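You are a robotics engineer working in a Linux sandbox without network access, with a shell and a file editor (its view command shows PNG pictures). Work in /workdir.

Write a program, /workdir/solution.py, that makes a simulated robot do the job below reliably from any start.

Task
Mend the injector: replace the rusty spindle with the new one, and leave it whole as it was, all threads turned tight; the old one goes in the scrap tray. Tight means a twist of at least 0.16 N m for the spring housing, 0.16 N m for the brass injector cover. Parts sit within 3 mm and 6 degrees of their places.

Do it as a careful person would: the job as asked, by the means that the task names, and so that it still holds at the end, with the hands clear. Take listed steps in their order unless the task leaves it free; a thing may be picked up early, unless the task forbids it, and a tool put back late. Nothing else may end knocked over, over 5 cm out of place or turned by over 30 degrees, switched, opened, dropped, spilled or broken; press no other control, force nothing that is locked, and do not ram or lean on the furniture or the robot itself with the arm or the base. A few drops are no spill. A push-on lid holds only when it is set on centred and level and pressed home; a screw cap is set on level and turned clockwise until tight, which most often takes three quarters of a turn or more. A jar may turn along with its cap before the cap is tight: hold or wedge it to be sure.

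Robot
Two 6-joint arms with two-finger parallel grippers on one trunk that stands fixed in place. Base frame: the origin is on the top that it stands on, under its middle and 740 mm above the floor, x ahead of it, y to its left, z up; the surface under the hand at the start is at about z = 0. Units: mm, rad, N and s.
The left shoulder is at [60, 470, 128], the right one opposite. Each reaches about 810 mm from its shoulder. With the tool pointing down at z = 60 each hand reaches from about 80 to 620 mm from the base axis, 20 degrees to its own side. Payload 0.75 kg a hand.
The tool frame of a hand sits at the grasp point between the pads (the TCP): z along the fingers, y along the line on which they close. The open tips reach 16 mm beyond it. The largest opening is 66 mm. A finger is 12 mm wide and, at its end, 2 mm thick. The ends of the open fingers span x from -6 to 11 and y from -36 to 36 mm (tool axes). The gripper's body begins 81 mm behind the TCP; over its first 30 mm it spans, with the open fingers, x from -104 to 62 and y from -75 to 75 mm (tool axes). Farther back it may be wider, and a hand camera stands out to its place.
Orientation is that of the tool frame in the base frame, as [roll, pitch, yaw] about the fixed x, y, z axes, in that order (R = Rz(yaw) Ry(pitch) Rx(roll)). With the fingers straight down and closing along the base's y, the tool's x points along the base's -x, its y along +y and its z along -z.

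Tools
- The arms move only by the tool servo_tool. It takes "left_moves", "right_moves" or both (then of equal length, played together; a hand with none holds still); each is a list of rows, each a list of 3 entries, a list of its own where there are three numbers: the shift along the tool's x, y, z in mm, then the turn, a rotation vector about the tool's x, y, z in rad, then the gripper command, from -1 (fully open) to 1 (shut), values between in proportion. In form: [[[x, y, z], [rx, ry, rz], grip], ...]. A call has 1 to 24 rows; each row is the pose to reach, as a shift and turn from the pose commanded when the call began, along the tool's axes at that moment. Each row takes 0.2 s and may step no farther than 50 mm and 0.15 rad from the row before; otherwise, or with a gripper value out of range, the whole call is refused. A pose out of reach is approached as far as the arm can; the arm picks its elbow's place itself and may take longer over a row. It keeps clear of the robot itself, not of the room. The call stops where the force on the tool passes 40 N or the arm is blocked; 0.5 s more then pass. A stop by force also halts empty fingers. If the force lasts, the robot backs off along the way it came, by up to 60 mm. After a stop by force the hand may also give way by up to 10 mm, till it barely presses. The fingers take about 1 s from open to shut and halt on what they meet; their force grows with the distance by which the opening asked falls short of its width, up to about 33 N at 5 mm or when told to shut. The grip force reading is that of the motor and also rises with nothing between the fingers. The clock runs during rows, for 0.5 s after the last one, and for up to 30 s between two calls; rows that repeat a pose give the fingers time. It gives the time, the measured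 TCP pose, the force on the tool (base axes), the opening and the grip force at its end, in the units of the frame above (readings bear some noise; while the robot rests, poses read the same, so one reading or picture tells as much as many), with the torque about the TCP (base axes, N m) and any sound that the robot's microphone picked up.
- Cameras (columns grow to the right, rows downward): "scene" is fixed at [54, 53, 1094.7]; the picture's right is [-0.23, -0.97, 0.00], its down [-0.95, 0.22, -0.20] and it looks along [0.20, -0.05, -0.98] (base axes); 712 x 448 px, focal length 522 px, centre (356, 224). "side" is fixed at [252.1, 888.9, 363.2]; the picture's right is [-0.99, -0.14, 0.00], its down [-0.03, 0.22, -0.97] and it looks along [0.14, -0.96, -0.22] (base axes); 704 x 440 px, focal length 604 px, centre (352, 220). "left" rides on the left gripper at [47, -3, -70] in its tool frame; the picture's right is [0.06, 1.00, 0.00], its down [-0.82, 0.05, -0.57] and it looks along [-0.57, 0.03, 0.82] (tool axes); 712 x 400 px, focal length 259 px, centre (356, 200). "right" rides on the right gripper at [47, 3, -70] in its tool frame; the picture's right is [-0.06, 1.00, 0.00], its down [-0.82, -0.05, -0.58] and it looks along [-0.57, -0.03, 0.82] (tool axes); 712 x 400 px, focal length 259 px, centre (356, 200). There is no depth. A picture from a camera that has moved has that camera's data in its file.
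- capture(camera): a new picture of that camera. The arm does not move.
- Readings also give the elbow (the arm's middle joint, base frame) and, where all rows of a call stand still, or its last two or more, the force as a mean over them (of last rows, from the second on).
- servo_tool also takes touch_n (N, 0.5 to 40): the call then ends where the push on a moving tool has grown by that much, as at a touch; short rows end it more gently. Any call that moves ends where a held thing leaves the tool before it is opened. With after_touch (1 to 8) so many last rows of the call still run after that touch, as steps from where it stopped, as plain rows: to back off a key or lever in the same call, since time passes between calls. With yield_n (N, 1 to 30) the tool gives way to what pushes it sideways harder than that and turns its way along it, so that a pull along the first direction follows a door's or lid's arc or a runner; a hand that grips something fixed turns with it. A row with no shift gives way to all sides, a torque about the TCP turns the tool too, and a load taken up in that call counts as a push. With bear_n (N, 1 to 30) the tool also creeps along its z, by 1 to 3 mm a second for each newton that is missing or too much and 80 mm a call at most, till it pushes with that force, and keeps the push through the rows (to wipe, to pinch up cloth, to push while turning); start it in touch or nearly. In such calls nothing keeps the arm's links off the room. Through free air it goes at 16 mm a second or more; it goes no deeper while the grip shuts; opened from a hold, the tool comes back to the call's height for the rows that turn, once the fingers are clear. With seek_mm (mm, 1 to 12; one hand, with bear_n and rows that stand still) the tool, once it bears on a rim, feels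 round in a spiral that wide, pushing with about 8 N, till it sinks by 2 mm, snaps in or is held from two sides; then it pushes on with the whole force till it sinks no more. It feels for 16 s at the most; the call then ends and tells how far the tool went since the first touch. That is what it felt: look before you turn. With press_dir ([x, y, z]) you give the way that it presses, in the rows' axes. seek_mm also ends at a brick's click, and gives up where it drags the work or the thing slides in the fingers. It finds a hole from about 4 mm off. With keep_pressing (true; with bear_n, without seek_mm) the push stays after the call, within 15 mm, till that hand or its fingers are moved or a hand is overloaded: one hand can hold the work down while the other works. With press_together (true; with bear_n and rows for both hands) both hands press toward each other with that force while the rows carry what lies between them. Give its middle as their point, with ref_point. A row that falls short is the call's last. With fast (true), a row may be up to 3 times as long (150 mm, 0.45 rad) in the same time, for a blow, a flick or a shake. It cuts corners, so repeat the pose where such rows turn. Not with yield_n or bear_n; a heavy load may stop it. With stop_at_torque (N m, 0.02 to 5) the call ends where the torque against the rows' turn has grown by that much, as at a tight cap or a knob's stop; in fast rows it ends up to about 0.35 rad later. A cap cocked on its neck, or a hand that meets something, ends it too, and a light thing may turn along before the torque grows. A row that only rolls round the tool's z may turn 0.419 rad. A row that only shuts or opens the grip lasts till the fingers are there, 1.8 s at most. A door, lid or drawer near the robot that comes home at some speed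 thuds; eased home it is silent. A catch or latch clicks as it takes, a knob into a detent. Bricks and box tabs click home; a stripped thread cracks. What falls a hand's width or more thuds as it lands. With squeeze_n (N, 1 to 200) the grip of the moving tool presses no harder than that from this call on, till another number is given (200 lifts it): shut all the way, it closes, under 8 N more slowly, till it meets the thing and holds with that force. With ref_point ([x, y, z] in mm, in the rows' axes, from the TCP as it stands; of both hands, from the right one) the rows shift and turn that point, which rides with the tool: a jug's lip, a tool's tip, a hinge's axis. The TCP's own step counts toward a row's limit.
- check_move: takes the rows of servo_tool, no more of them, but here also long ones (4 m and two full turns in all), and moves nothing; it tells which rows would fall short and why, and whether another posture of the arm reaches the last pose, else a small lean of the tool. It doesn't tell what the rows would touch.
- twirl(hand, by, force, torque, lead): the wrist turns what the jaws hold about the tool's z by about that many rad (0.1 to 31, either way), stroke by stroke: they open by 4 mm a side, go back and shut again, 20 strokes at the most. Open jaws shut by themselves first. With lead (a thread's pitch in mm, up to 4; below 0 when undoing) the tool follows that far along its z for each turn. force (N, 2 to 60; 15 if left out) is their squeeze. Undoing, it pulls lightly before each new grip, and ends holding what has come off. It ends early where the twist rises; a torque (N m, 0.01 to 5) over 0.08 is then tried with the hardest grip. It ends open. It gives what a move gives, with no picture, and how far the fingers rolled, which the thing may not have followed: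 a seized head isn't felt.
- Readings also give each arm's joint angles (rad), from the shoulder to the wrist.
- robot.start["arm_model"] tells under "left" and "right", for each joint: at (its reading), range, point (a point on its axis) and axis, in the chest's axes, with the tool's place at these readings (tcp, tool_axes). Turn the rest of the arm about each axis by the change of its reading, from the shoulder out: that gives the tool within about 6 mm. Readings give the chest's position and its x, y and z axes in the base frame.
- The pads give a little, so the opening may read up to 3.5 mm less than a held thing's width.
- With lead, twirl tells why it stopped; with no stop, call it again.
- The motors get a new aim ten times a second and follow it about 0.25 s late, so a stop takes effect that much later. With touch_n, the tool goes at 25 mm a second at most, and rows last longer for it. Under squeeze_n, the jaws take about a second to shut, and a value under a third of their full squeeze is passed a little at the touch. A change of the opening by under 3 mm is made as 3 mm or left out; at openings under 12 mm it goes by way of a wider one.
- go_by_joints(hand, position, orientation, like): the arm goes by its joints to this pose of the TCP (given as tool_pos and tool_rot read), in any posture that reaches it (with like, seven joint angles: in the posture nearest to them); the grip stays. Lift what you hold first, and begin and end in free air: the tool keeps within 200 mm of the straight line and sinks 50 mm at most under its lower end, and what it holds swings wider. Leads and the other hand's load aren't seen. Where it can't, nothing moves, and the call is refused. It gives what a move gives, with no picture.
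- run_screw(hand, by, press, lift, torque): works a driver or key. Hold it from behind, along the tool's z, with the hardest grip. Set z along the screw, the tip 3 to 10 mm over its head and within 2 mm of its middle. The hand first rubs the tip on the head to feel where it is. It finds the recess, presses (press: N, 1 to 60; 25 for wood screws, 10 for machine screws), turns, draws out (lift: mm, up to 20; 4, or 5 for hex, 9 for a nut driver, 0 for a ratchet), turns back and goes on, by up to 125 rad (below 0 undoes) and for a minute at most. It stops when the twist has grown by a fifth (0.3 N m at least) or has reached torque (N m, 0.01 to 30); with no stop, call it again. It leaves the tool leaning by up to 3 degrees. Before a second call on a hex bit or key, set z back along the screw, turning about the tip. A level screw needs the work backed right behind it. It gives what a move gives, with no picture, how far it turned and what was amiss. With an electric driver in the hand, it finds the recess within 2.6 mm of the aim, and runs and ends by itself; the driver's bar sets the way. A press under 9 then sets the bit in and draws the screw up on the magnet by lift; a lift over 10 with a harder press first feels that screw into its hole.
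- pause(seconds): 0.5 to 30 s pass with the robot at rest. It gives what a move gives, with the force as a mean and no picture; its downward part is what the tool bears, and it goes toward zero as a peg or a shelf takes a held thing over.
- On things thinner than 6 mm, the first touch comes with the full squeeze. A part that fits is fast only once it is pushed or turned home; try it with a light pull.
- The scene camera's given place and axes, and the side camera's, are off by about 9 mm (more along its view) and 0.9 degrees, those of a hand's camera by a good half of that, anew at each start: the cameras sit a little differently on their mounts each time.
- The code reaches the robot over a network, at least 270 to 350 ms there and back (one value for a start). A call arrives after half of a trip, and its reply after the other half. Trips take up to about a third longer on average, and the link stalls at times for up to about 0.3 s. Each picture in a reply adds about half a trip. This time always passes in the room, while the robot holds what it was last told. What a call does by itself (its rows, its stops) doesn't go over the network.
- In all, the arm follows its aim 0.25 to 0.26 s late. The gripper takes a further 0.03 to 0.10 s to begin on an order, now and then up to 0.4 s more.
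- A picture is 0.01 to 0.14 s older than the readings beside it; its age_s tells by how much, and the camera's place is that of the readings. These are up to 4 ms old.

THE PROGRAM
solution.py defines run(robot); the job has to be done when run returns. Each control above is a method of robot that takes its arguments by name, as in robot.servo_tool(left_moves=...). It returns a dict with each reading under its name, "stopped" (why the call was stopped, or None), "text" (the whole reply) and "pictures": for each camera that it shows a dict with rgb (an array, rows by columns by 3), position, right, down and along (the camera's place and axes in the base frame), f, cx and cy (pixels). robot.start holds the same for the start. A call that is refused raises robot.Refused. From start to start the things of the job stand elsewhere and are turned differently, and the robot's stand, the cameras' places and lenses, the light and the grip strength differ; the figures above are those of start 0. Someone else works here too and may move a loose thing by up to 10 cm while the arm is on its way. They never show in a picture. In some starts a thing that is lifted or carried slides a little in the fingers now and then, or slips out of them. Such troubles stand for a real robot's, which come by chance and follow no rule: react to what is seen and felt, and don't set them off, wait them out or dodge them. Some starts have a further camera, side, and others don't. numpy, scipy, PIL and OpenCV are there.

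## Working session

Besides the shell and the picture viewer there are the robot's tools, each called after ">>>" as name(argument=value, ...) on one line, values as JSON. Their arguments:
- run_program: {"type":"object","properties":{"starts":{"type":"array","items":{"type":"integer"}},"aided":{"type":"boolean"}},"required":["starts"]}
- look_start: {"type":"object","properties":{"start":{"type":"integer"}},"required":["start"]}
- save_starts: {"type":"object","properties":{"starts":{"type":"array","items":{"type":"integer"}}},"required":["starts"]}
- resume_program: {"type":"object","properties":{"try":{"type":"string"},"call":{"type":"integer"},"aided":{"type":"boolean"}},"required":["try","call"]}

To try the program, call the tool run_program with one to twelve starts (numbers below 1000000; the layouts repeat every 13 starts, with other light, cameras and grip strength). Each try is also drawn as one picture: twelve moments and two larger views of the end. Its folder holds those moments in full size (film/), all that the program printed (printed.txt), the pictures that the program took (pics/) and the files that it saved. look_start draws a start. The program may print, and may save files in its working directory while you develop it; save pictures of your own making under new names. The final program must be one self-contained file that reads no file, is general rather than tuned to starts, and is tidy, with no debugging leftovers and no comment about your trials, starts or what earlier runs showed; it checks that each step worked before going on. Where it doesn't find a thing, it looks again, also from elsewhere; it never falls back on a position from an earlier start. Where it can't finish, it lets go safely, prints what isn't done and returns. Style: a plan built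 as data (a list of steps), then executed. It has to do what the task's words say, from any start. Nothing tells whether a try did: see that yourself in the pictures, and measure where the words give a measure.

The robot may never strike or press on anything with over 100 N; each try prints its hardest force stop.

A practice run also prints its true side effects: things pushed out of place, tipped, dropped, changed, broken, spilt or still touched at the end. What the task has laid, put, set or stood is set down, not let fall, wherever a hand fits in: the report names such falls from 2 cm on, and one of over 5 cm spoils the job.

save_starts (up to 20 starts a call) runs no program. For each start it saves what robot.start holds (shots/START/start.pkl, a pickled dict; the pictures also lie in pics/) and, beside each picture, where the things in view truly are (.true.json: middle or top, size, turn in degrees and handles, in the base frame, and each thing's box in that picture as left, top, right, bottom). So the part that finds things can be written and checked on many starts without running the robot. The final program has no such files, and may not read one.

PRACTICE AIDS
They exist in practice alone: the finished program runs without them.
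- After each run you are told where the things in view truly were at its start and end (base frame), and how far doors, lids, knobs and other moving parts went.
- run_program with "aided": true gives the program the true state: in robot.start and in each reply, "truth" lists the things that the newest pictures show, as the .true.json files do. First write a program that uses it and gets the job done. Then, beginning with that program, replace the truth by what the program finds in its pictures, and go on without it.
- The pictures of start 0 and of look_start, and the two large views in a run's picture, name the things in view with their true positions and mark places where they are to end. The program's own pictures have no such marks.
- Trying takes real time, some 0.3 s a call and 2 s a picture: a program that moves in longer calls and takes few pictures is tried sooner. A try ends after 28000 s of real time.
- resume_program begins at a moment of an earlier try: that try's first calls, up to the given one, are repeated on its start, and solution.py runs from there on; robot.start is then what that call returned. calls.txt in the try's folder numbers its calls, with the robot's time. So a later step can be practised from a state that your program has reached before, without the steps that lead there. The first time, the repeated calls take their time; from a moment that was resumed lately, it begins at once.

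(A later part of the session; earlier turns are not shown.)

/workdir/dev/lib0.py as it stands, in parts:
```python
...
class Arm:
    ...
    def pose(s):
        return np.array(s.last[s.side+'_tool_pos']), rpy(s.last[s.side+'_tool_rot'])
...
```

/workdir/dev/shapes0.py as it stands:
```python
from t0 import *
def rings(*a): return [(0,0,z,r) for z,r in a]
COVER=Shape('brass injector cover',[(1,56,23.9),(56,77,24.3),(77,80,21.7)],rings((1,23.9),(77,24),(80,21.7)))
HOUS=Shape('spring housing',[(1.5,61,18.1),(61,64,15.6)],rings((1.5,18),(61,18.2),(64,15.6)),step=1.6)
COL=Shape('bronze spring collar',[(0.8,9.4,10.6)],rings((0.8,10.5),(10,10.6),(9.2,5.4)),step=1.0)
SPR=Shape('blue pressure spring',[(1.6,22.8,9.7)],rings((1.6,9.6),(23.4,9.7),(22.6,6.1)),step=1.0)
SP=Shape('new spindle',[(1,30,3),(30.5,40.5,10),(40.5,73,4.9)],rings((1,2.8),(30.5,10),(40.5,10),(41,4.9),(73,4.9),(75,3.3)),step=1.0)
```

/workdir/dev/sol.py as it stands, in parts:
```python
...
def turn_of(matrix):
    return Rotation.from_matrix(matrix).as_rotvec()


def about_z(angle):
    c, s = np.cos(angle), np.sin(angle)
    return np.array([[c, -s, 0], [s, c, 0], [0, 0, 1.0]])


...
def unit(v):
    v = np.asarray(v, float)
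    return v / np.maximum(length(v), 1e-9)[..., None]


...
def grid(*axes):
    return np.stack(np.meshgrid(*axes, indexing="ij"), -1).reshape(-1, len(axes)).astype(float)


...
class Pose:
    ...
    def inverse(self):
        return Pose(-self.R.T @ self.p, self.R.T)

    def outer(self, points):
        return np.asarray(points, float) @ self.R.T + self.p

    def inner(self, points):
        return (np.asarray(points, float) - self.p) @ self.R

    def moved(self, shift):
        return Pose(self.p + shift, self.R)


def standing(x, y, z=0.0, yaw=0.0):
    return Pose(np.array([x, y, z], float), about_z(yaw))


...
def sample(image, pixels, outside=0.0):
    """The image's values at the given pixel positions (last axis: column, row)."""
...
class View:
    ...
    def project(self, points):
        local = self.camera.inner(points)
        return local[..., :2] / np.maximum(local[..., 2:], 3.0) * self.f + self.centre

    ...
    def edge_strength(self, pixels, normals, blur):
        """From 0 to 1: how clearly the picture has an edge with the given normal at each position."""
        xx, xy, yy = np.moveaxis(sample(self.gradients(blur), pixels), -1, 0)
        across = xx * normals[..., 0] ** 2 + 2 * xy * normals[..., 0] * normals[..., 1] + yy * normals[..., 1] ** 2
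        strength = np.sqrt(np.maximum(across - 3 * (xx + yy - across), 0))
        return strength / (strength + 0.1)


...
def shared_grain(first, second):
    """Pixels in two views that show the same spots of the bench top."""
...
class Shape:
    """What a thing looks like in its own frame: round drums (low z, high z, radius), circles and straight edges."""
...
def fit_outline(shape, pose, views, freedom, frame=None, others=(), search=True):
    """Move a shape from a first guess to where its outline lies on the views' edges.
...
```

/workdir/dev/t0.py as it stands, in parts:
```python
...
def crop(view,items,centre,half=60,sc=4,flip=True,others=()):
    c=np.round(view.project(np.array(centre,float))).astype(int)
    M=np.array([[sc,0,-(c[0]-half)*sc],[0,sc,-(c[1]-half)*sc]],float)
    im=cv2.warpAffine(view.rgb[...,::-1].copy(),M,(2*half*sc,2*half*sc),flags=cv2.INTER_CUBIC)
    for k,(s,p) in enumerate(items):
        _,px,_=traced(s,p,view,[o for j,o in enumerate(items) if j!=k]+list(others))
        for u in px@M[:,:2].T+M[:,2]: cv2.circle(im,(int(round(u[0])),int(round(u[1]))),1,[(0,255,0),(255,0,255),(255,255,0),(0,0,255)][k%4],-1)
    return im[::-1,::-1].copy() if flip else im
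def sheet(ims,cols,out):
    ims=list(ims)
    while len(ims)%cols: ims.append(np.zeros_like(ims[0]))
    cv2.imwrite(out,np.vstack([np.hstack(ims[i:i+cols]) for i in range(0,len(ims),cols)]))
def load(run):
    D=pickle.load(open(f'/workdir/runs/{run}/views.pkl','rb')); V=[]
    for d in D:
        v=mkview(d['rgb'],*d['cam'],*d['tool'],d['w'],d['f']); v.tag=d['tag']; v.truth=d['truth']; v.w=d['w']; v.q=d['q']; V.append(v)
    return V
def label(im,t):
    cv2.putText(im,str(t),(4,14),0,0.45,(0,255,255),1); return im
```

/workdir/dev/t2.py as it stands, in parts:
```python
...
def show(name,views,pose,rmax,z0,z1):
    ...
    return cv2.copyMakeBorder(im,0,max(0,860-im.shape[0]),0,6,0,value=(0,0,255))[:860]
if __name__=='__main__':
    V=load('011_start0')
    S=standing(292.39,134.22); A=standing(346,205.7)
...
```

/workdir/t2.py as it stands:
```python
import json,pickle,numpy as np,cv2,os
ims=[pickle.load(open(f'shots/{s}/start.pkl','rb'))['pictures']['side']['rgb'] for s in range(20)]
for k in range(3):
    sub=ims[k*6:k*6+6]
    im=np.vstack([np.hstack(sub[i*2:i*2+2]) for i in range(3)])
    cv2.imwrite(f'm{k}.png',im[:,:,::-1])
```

View /workdir/m0.png

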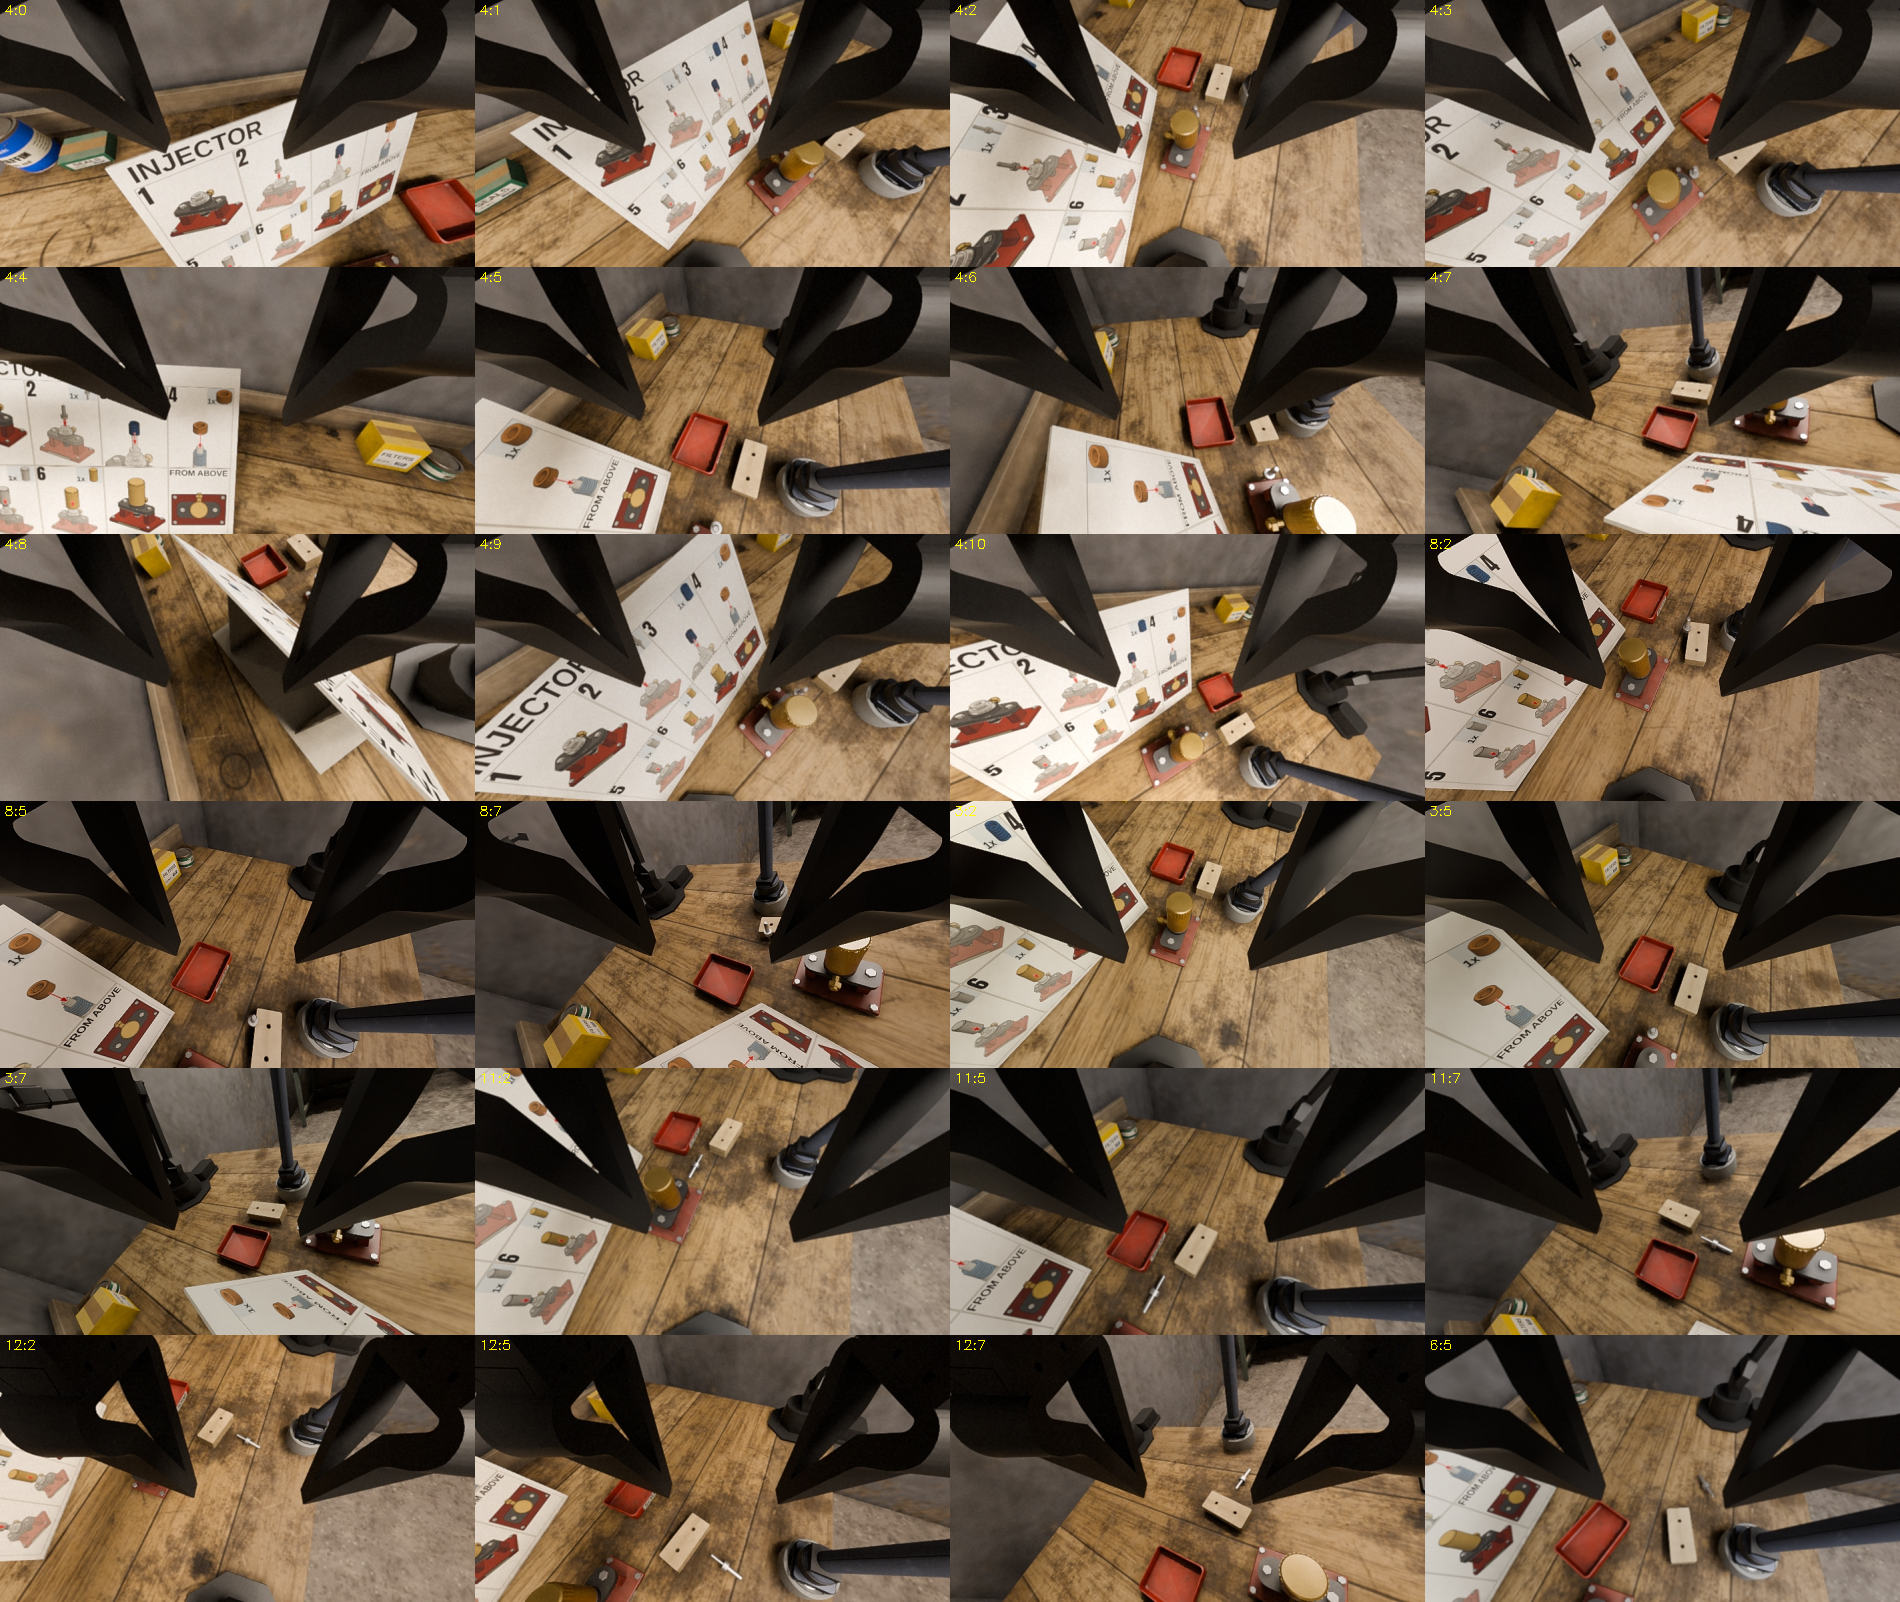

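```bash
cd /workdir/dev; cat > t5.py <<'EOF'
from t0 import *
from scipy.ndimage import maximum_filter
from t2 import show
def linemap(views,pose,axis,span,us,zs,sides=(1,-1)):
    # lines parallel to `axis` (0:x,1:y) at offset u, height z
    out=np.zeros((len(zs),len(us))); cnt=out*0+1e-6
    for v in views:
        for s in sides:
            U,Z,T=np.meshgrid(us*s,zs,span)
            P=np.stack([T,U,Z] if axis==0 else [U,T,Z],-1)
            px=v.project(pose.outer(P)); n=unit(v.project(pose.outer(P+0.3*np.eye(3)[axis]))-px)[...,::-1]*[1,-1]
            c=sample(v.clear,px); out+=(v.edge_strength(px,n,0.8)*c).sum(-1); cnt+=c.sum(-1)
    m=out/cnt; pk=np.argwhere((m==maximum_filter(m,(9,9)))); pk=sorted(pk,key=lambda p:-m[tuple(p)])[:5]
    return ' '.join('(u%.1f z%.1f %.2f)'%(us[j],zs[i],m[i,j]) for i,j in pk)
if __name__=='__main__':
    V=load('011_start0'); W=V[:10]+V[36:42]+V[30:33]+V[42:45]
    a=0.0209; P=standing(345.85,205.6,0,-np.pi/2+a); ar=np.arange
    def T(x,y,yaw): p=about_z(a)@[x-60,y-470,0]+[60,470,0]; return standing(p[0]+0.2,p[1]-0.2,0,np.radians(yaw)+a)
    print(T(340,200,0).p)
    print('plate long',linemap(W,P,0,ar(-50,51,5),ar(38,52,.2),ar(-3,20,.4)))
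    print('plate short',linemap(W,P,1,ar(-28,29,4),ar(62,78,.2),ar(-3,20,.4)))
    print('flange long',linemap(W,P,0,np.r_[-40:-25:3,26:41:3],ar(17,30,.2),ar(40,70,.4)))
    print('flange short',linemap(W,P,1,ar(-5,6,2),ar(50,64,.2),ar(40,70,.4)))
    for nm,pp,z0,z1 in (('bolt',(42,0),50,72),('bolt',(-42,0),50,72),('b2',(62,-37),5,22),('b2',(-62,-37),5,22)):
        show(nm,W,standing(*P.outer([*pp,0])[:2]),11,z0,z1)
    Q=T(430,-20,-90); W=V[:10]+V[36:42]
    print('tray long',linemap(W,Q,0,ar(-45,46,5),ar(38,56,.2),ar(-3,35,.4)))
    print('tray short',linemap(W,Q,1,ar(-30,31,5),ar(54,70,.2),ar(-3,35,.4)))
    Q=T(310,0,-90)
    print('block long',linemap(W,Q,0,ar(-45,46,5),ar(20,30,.2),ar(-3,35,.4)))
    print('block short',linemap(W,Q,1,ar(-18,19,5),ar(50,60,.2),ar(-3,35,.4)))
    Q=T(664,179,-107)
    print('leaf front',linemap(W,Q,0,ar(-190,191,10),ar(80,110,.4),ar(-5,20,.5),(-1,)))
    for s in (1,4,8,11):
        W=load(f'012_start{s}'); tr=pickle.load(open(f'/workdir/runs/012_start{s}/start.pkl','rb'))['truth']; t=[t for t in tr if t['name']=='leaflet'][0]
        Q=standing(*t['centre'][:2],0,np.radians(t['yaw']))
        LEAF=Shape('l',edges=[((-210,-96,1),(210,-96,1)),((-210,57,265),(210,57,265)),((-210,-96,1),(-210,57,265)),((210,-96,1),(210,57,265))],step=8)
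        F=fit_outline(LEAF,Q,W,[6,6,0,0,0,.02]); print(s,F.pose.p-Q.p,F.support); Q=F.pose
        print('  front',linemap(W,Q,0,ar(-190,191,10),ar(80,110,.4),ar(-5,20,.5),(-1,)))
        print('  top',linemap(W,Q,0,ar(-190,191,10),ar(40,80,.4),ar(250,280,.5),(1,)))
        if s==4: sheet([label(cv2.resize(crop(v,[(LEAF,Q)],v.camera.outer([0,0,100]),356,1),(475,475)),i) for i,v in enumerate(W[:8])],4,'/workdir/m0.png')
EOF
python3 t5.py
```

```text
[345.78 205.71   0.  ]
plate long (u44.2 z11.0 0.44) (u51.2 z19.8 0.16)
plate short (u70.0 z9.8 0.43) (u62.0 z19.8 0.14)
flange long (u23.2 z60.8 0.58) (u29.0 z60.4 0.19)
flange short (u56.0 z61.2 0.66) (u50.0 z65.2 0.37) (u63.8 z42.8 0.36) (u51.0 z40.8 0.18)
bolt
   full (r7.2 z65.8 0.52) (r1.5 z56.2 0.11) (r1.5 z52.4 0.10)
   near (r7.0 z64.6 0.48) (r10.9 z52.2 0.07) (r1.5 z68.0 0.02)
bolt
   full (r7.0 z66.8 0.47) (r1.5 z53.2 0.11) (r2.7 z52.0 0.10) (r1.5 z61.4 0.05)
   near (r6.6 z65.2 0.45) (r1.5 z71.8 0.03)
b2
   full (r5.5 z13.2 0.42)
   near (r5.2 z10.4 0.39) (r1.6 z21.8 0.05)
b2
   full (r5.4 z15.2 0.42)
   near (r5.6 z15.2 0.43) (r9.2 z13.2 0.17) (r9.1 z10.2 0.16)
tray long (u47.2 z23.0 0.77) (u43.0 z8.6 0.74) (u39.0 z13.4 0.67) (u55.4 z10.6 0.63) (u43.4 z27.4 0.63)
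tray short (u64.0 z26.6 0.77) (u63.4 z4.2 0.70) (u68.0 z23.4 0.64) (u55.4 z12.2 0.55) (u68.4 z11.8 0.43)
block long (u26.2 z24.6 0.62) (u25.8 z27.0 0.62)
block short (u55.6 z29.4 0.74) (u59.8 z25.4 0.38) (u54.4 z-1.0 0.22) (u56.6 z4.2 0.21) (u50.0 z6.2 0.14)
leaf front (u95.2 z0.5 0.73) (u93.6 z13.5 0.17) (u108.8 z-5.0 0.17) (u80.0 z19.5 0.12)
1 [ -1.37 -16.91   0.  ] 0.6928003899654078
  front (u97.2 z5.5 0.82) (u108.4 z0.0 0.31) (u90.0 z9.0 0.24) (u87.2 z4.0 0.24) (u80.0 z18.0 0.20)
  top (u54.4 z266.5 0.81) (u45.2 z271.0 0.65) (u62.4 z262.0 0.64) (u67.6 z259.0 0.54) (u75.6 z253.0 0.39)
4 [-4.54 -0.93  0.  ] 0.7897496516810791
  front (u95.2 z5.0 0.78) (u80.0 z17.5 0.26) (u80.8 z7.5 0.26) (u80.0 z13.5 0.25) (u86.0 z4.0 0.21)
  top (u59.6 z263.0 0.71) (u56.8 z265.0 0.66) (u52.8 z268.5 0.53) (u74.8 z255.0 0.34) (u40.8 z278.0 0.34)
8 [ 3.33 -1.41  0.  ] 0.7902808375554795
  front (u95.2 z4.5 0.83) (u92.8 z19.0 0.31) (u80.8 z18.5 0.25) (u82.8 z-1.0 0.23) (u108.4 z-2.5 0.17)
  top (u57.2 z264.0 0.80) (u47.6 z269.0 0.55) (u77.2 z255.0 0.37) (u78.8 z251.0 0.33) (u64.0 z250.5 0.28)
11 [ 4.64 -0.05  0.  ] 0.7460861425253872
  front (u96.8 z4.5 0.78) (u108.0 z0.0 0.28) (u80.4 z19.5 0.21) (u81.6 z-2.5 0.18) (u87.6 z7.5 0.18)
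  top (u55.6 z265.5 0.78) (u43.6 z271.0 0.65) (u66.0 z251.5 0.16) (u45.2 z279.5 0.12) (u48.4 z261.5 0.10)
```

```bash
cd /workdir/dev; cat >> shapes0.py <<'EOF'
def rect(a,b,z,cut=0): return [((-a+cut,s*b,z),(a-cut,s*b,z)) for s in (1,-1)]+[((s*a,-b+cut,z),(s*a,b-cut,z)) for s in (1,-1)]
STAND=Shape('stand',[(61,72,23.7)],[(s*42,0,66,7) for s in (1,-1)]+[(s*62,t*37,14,5.4) for s in (1,-1) for t in (1,-1)],rect(70,44.6,10,4)+rect(56,23.1,61,17),[(x,0,47,61,23) for x in (-33,-16,0,16,33)],step=3)
TRAY=Shape('tray',edges=rect(64.5,49.5,27,10),step=3)
BLOCK=Shape('block',edges=rect(55,25,29.5,3),circles=[(s*25,0,30,4) for s in (1,-1)],step=3)
LEAF=Shape('l',edges=[((-210,-96,4),(210,-96,4)),((-210,57,265),(210,57,265)),((-210,-96,4),(-210,57,265)),((210,-96,4),(210,57,265))],step=8)
def truth_of(run):
    T={}
    for v in load(run): T.update(v.truth)
    T.update({t['name']:t for t in pickle.load(open(f'/workdir/runs/{run}/start.pkl','rb'))['truth'] if 'centre' in t})
    return T
def woodof(V):
    c=[]
    for a,b in zip(V,V[1:]+V[:1]):
        pa,pb=shared_grain(a,b)
        if len(pa): c.append(sample(cv2.blur(a.rgb,(15,15)),pa))
    return np.median(np.vstack(c),0)
def feat(rgb,wood):
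    l=np.log((rgb+8.0)/(wood+8.0)); return np.stack([l[...,1],l[...,0]-l[...,1],l[...,2]-l[...,1]],-1)
EOF
cat > t6.py <<'EOF'
from shapes0 import *
import collections
S=collections.defaultdict(list)
for s in range(1,13):
    run=f'012_start{s}'; V=load(run)[:11]; T=truth_of(run); wood=woodof(V)
    c=T['brass injector cover']['centre']
    F=fit_outline(STAND,standing(c[0],c[1],0,-np.pi/2),V,[8,8,0,0,0,.03],others=[(COVER,standing(c[0],c[1],74))]); 
    F=fit_outline(STAND,F.pose,V,[1,1,2,0,0,.01],others=[(COVER,F.pose.moved([0,0,74]))]); P=F.pose
    C=fit_outline(COVER,P.moved([0,0,74]),V,[2,2,2,0,0,0])
    M=P@standing(c[0],c[1],0,-np.pi/2).inverse(); M.p[2]=0
    print(s,'wood',wood,'stand',P.p-[c[0],c[1],0],round(np.degrees(turn_of(M.R)[2]),2),round(F.support,2),'cover',C.pose.p-P.p,round(C.support,2),end=' ')
    def col(name,pose,pts):
        a=[]
        for v in V:
            px=v.project(pose.outer(pts)); ok=sample(v.clear,px)>.99
            a.append(feat(sample(v.rgb,px)[ok].astype(float),wood))
        S[name].append(np.vstack(a))
    col('plate',P,[(x,y,10) for x in (-50,-20,20,50) for y in (-38,38)]); col('cover',P,[(0,0,z) for z in (90,110,130,150)])
    col('wood',P,[(x,y,0) for x in range(-200,0,10) for y in range(-160,-60,10)])
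    for nm,sh,pts in (('scrap tray',TRAY,[(x,y,4) for x in (-40,0,40) for y in (-25,0,25)]),('spindle block',BLOCK,[(x,y,30) for x in (-45,0,45) for y in (-15,15)]),('leaflet',LEAF,[(x,-96+153*k,265*k) for x in range(-200,201,40) for k in (.1,.3,.5,.7,.9)])):
        if nm not in T: continue
        t=T[nm]; G=fit_outline(sh,M@standing(*t['centre'][:2],0,np.radians(t['yaw'])),V,[3,3,0,0,0,.02]); print(nm[:6],(M.inverse()@G.pose).p[:2]-t['centre'][:2],round(G.support,2),end=' ')
        col(nm,G.pose,pts)
    t=T['new spindle']
    if t['tilt']<5:
        G=fit_outline(SP,M@standing(*t['centre'][:2]),V,[3,3,0,0,0,0],others=[(COVER,C.pose),(STAND,P)]); print('sp',(M.inverse()@G.pose).p[:2]-t['centre'][:2],round(G.support,2),end='')
        col('sp top',G.pose,[(0,0,75)]); col('sp collar',G.pose,[(7.5*np.cos(a),7.5*np.sin(a),41) for a in range(6)])
    else: print(t,end='')
    print()
for k,L in S.items():
    a=np.vstack(L); print(k,len(a),'p15',np.percentile(a,15,0),'p50',np.percentile(a,50,0),'p85',np.percentile(a,85,0),'per-start sd of medians',np.std([np.median(x,0) for x in L],0))
EOF
python3 t6.py
```

```text
1 wood [132. 100.  59.] stand [ -4.77 -11.61   0.44] -1.56 0.76 cover [ 0.12 -0.08 74.92] 0.8 scrap  [-0.62 -0.52] 0.88 spindl [-0.86 -0.45] 0.9 leafle [-0.34 -1.16] 0.85 sp [-0.33 -0.41] 0.69
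2 wood [141. 107.  68.] stand [7.3  2.27 0.74] 0.64 0.78 cover [ 0.14  0.1  73.65] 0.77 scrap  [1.24 0.86] 0.87 spindl [-0.18 -0.19] 0.87 leafle [-1.26  0.05] 0.86 sp [-0.25 -0.21] 0.66
3 wood [141. 110.  69.] stand [-13.42 -12.27   1.73] -1.63 0.74 cover [ 0.12  0.08 73.93] 0.77 scrap  [ 0.44 -1.73] 0.87 spindl [-1.4  -1.02] 0.91 leafle [ 0.33 -3.08] 0.71 sp [-0.57 -0.79] 0.7
4 wood [158.  123.   80.5] stand [-2.23 -0.32  0.61] -0.05 0.72 cover [ 0.44 -0.07 73.54] 0.69 scrap  [2.13 1.72] 0.84 spindl [ 0.17 -0.43] 0.82 leafle [-2.27 -0.08] 0.84 sp [-0.12 -0.49] 0.68
5 wood [145. 114.  75.] stand [ -0.17 -10.83   0.14] -1.66 0.72 cover [ 0.05 -0.61 74.66] 0.74 scrap  [-0.66  1.47] 0.82 spindl [-0.28  0.74] 0.85 leafle [-1.27 -2.03] 0.85 sp [0.  0.3] 0.58
6 wood [145. 117.  82.] stand [-3.71 -2.22 -0.27] -0.34 0.68 cover [ 0.15 -0.24 74.69] 0.68 scrap  [-2.06  2.76] 0.79 spindl [-0.19 -0.02] 0.82 leafle [-1.75 -0.82] 0.85 {'name': 'new spindle', 'centre': [96.0, -139.0, 10.0], 'size': [20.0, 20.0, 75.0], 'yaw': 114.0, 'tilt': 99, 'foot_top_z': [-5.0, 26.0]}
7 wood [146. 111.  71.] stand [1.2  0.52 0.73] 0.51 0.75 cover [ 0.27  0.44 73.95] 0.77 scrap  [0.52 1.  ] 0.88 spindl [-0.46  0.35] 0.87 leafle [-0.62 -0.27] 0.88 sp [-0.14  0.37] 0.62
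8 wood [129.  95.  57.] stand [ 3.86 -1.26 -0.25] -0.13 0.78 cover [ 0.12  0.05 74.97] 0.76 scrap  [0.58 1.25] 0.87 spindl [0.22 0.81] 0.87 leafle [-0.6   0.13] 0.87 sp [-0.84  0.18] 0.61
9 wood [150. 117.  73.] stand [ 7.35  2.48 -0.02] 0.09 0.73 cover [ 0.21 -0.24 74.54] 0.74 scrap  [0.81 1.62] 0.82 spindl [-0.48 -0.44] 0.81 leafle [-1.95  0.21] 0.89 sp [-0.09 -0.65] 0.6
10 wood [148. 121.  85.] stand [-5.87 -2.44  0.32] -0.53 0.71 cover [-0.18  0.32 74.18] 0.76 scrap  [2.05 1.52] 0.85 spindl [ 0.89 -0.09] 0.88 leafle [-0.4   1.17] 0.87 sp [-0.52  0.06] 0.68
11 wood [139. 107.  69.] stand [ 5.65  0.4  -0.1 ] 0.38 0.72 cover [ 0.04 -0.37 74.56] 0.73 scrap  [0.74 1.41] 0.82 spindl [-0.66  0.49] 0.82 leafle [-1.57 -0.83] 0.87 {'name': 'new spindle', 'centre': [242.0, 69.0, 10.0], 'size': [20.0, 20.0, 75.0], 'yaw': 172.0, 'tilt': 99, 'foot_top_z': [-7.0, 27.0]}
12 wood [145. 109.  67.] stand [ 3.75 -2.83  0.19] -0.37 0.75 cover [ 0.13 -0.09 74.37] 0.76 scrap  [-0.6  1.1] 0.82 spindl [-0.18  0.2 ] 0.89 leafle [-1.71 -1.1 ] 0.88 {'name': 'new spindle', 'centre': [146.0, 56.0, 10.0], 'size': [20.0, 20.0, 75.0], 'yaw': -104.0, 'tilt': 98, 'foot_top_z': [-7.0, 27.0]}
plate 678 p15 [-1.25  0.03 -0.33] p50 [-0.39  0.26  0.13] p85 [-0.04  0.42  0.23] per-start sd of medians [0.14 0.04 0.04]
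cover 310 p15 [-0.41 -0.07 -1.43] p50 [-0.02  0.01 -0.32] p85 [0.33 0.18 0.04] per-start sd of medians [0.12 0.02 0.1 ]
wood 9631 p15 [ 0.01 -0.07  0.04] p50 [ 0.24 -0.04  0.1 ] p85 [ 0.35 -0.01  0.16] per-start sd of medians [0.05 0.01 0.03]
scrap tray 996 p15 [-0.68  0.47 -0.03] p50 [-0.48  0.58  0.05] p85 [-0.29  0.65  0.13] per-start sd of medians [0.1  0.04 0.04]
spindle block 491 p15 [ 0.39 -0.15  0.21] p50 [ 0.46 -0.13  0.25] p85 [ 0.52 -0.12  0.29] per-start sd of medians [0.04 0.01 0.03]
leaflet 3384 p15 [ 0.11 -0.21  0.25] p50 [ 0.49 -0.19  0.34] p85 [ 0.6  -0.    0.38] per-start sd of medians [0.05 0.01 0.04]
sp top 62 p15 [-0.02 -0.22  0.29] p50 [ 0.32 -0.19  0.36] p85 [ 0.61 -0.16  0.4 ] per-start sd of medians [0.16 0.02 0.03]
sp collar 379 p15 [-0.26 -0.21  0.01] p50 [ 0.25 -0.17  0.32] p85 [ 0.54 -0.01  0.39] per-start sd of medians [0.2  0.03 0.04]
```

```bash
cd /workdir/dev; cat > t7.py <<'EOF'
from shapes0 import *
V=load('011_start0'); wood=woodof(V[:10]); print(wood)
def col(name,p,zs,idx,r=0):
    a=[]
    for i in idx:
        v=V[i]; px=v.project(np.array([[p[0]+r*np.cos(k),p[1]+r*np.sin(k),z] for z in zs for k in range(6)])); ok=sample(v.clear,px)>.99
        a.append(feat(sample(v.rgb,px)[ok].astype(float),wood))
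    a=np.vstack(a); print(name,len(a),np.percentile(a,15,0),np.percentile(a,50,0),np.percentile(a,85,0))
col('collar',(254,354.6),[5,10],range(23,61),8); col('spring',(223.5,284.7),[8,15,22],range(29,36),7); col('rusty',(345.5,206),[100,110,120,130,138],range(30,33),2)
col('housing',(326.5,355),[20,40,60],range(17,69),8); col('cover',(406,354.7),[20,40,60,78],range(13,77),10); col('wood',(300,300),[0],range(13,77),25)
def circ(x,y,z,r): return [(x+r*np.cos(a),y+r*np.sin(a),z) for a in np.arange(8)*np.pi/4]
def draw(v,hulls,sc=1.0):
    im=v.rgb[...,::-1].copy()
    for h in hulls:
        h=np.array(h,float)
        if (v.camera.inner(h)[:,2]>5).all(): cv2.polylines(im,[cv2.convexHull(np.round(v.project(h)).astype(np.int32))],True,(0,255,0),1)
    return im[::-1,::-1].copy()
box=lambda x0,x1,y0,y1,z0,z1: grid([x0,x1],[y0,y1],[z0,z1])
P=standing(345.85,205.6,0,-np.pi/2+0.0209)
H=[P.outer(box(-10,10,20,52,50,72)),P.outer(box(-56,56,-23,23,10,61))]
ims=[draw(V[i],H) for i in (36,37,38,39)]
W=load('012_start4'); M=[circ(0,0,0,52)+circ(0,0,60,52),circ(0,0,60,40)+circ(0,0,120,40),circ(0,0,120,28)+circ(-70,0,300,28),circ(60,470,0,130)+circ(60,470,25,130),circ(60,470,0,70)+circ(60,470,160,70)]
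ims+=[draw(W[i],M) for i in (3,5,7,8)]
sheet(ims,2,'/workdir/m0.png')
EOF
python3 t7.py
```

```text
[158. 113.  69.]
collar 186 [-0.69 -0.1  -0.39] [-0.16  0.15 -0.25] [0.55 0.22 0.28]
spring 72 [-0.89 -0.77  0.62] [-0.11 -0.57  0.71] [ 0.2  -0.43  0.81]
rusty 90 [-0.51  0.16 -0.13] [-0.31  0.26 -0.01] [-0.1   0.31  0.08]
housing 632 [-0.43 -0.2  -0.06] [-0.2  -0.02  0.08] [0.26 0.04 0.37]
cover 990 [-0.7   0.02 -1.58] [-0.55  0.15 -1.19] [-0.25  0.21 -0.4 ]
wood 264 [-0.3  -0.08 -0.03] [ 0.2  -0.03  0.08] [0.31 0.02 0.32]
```

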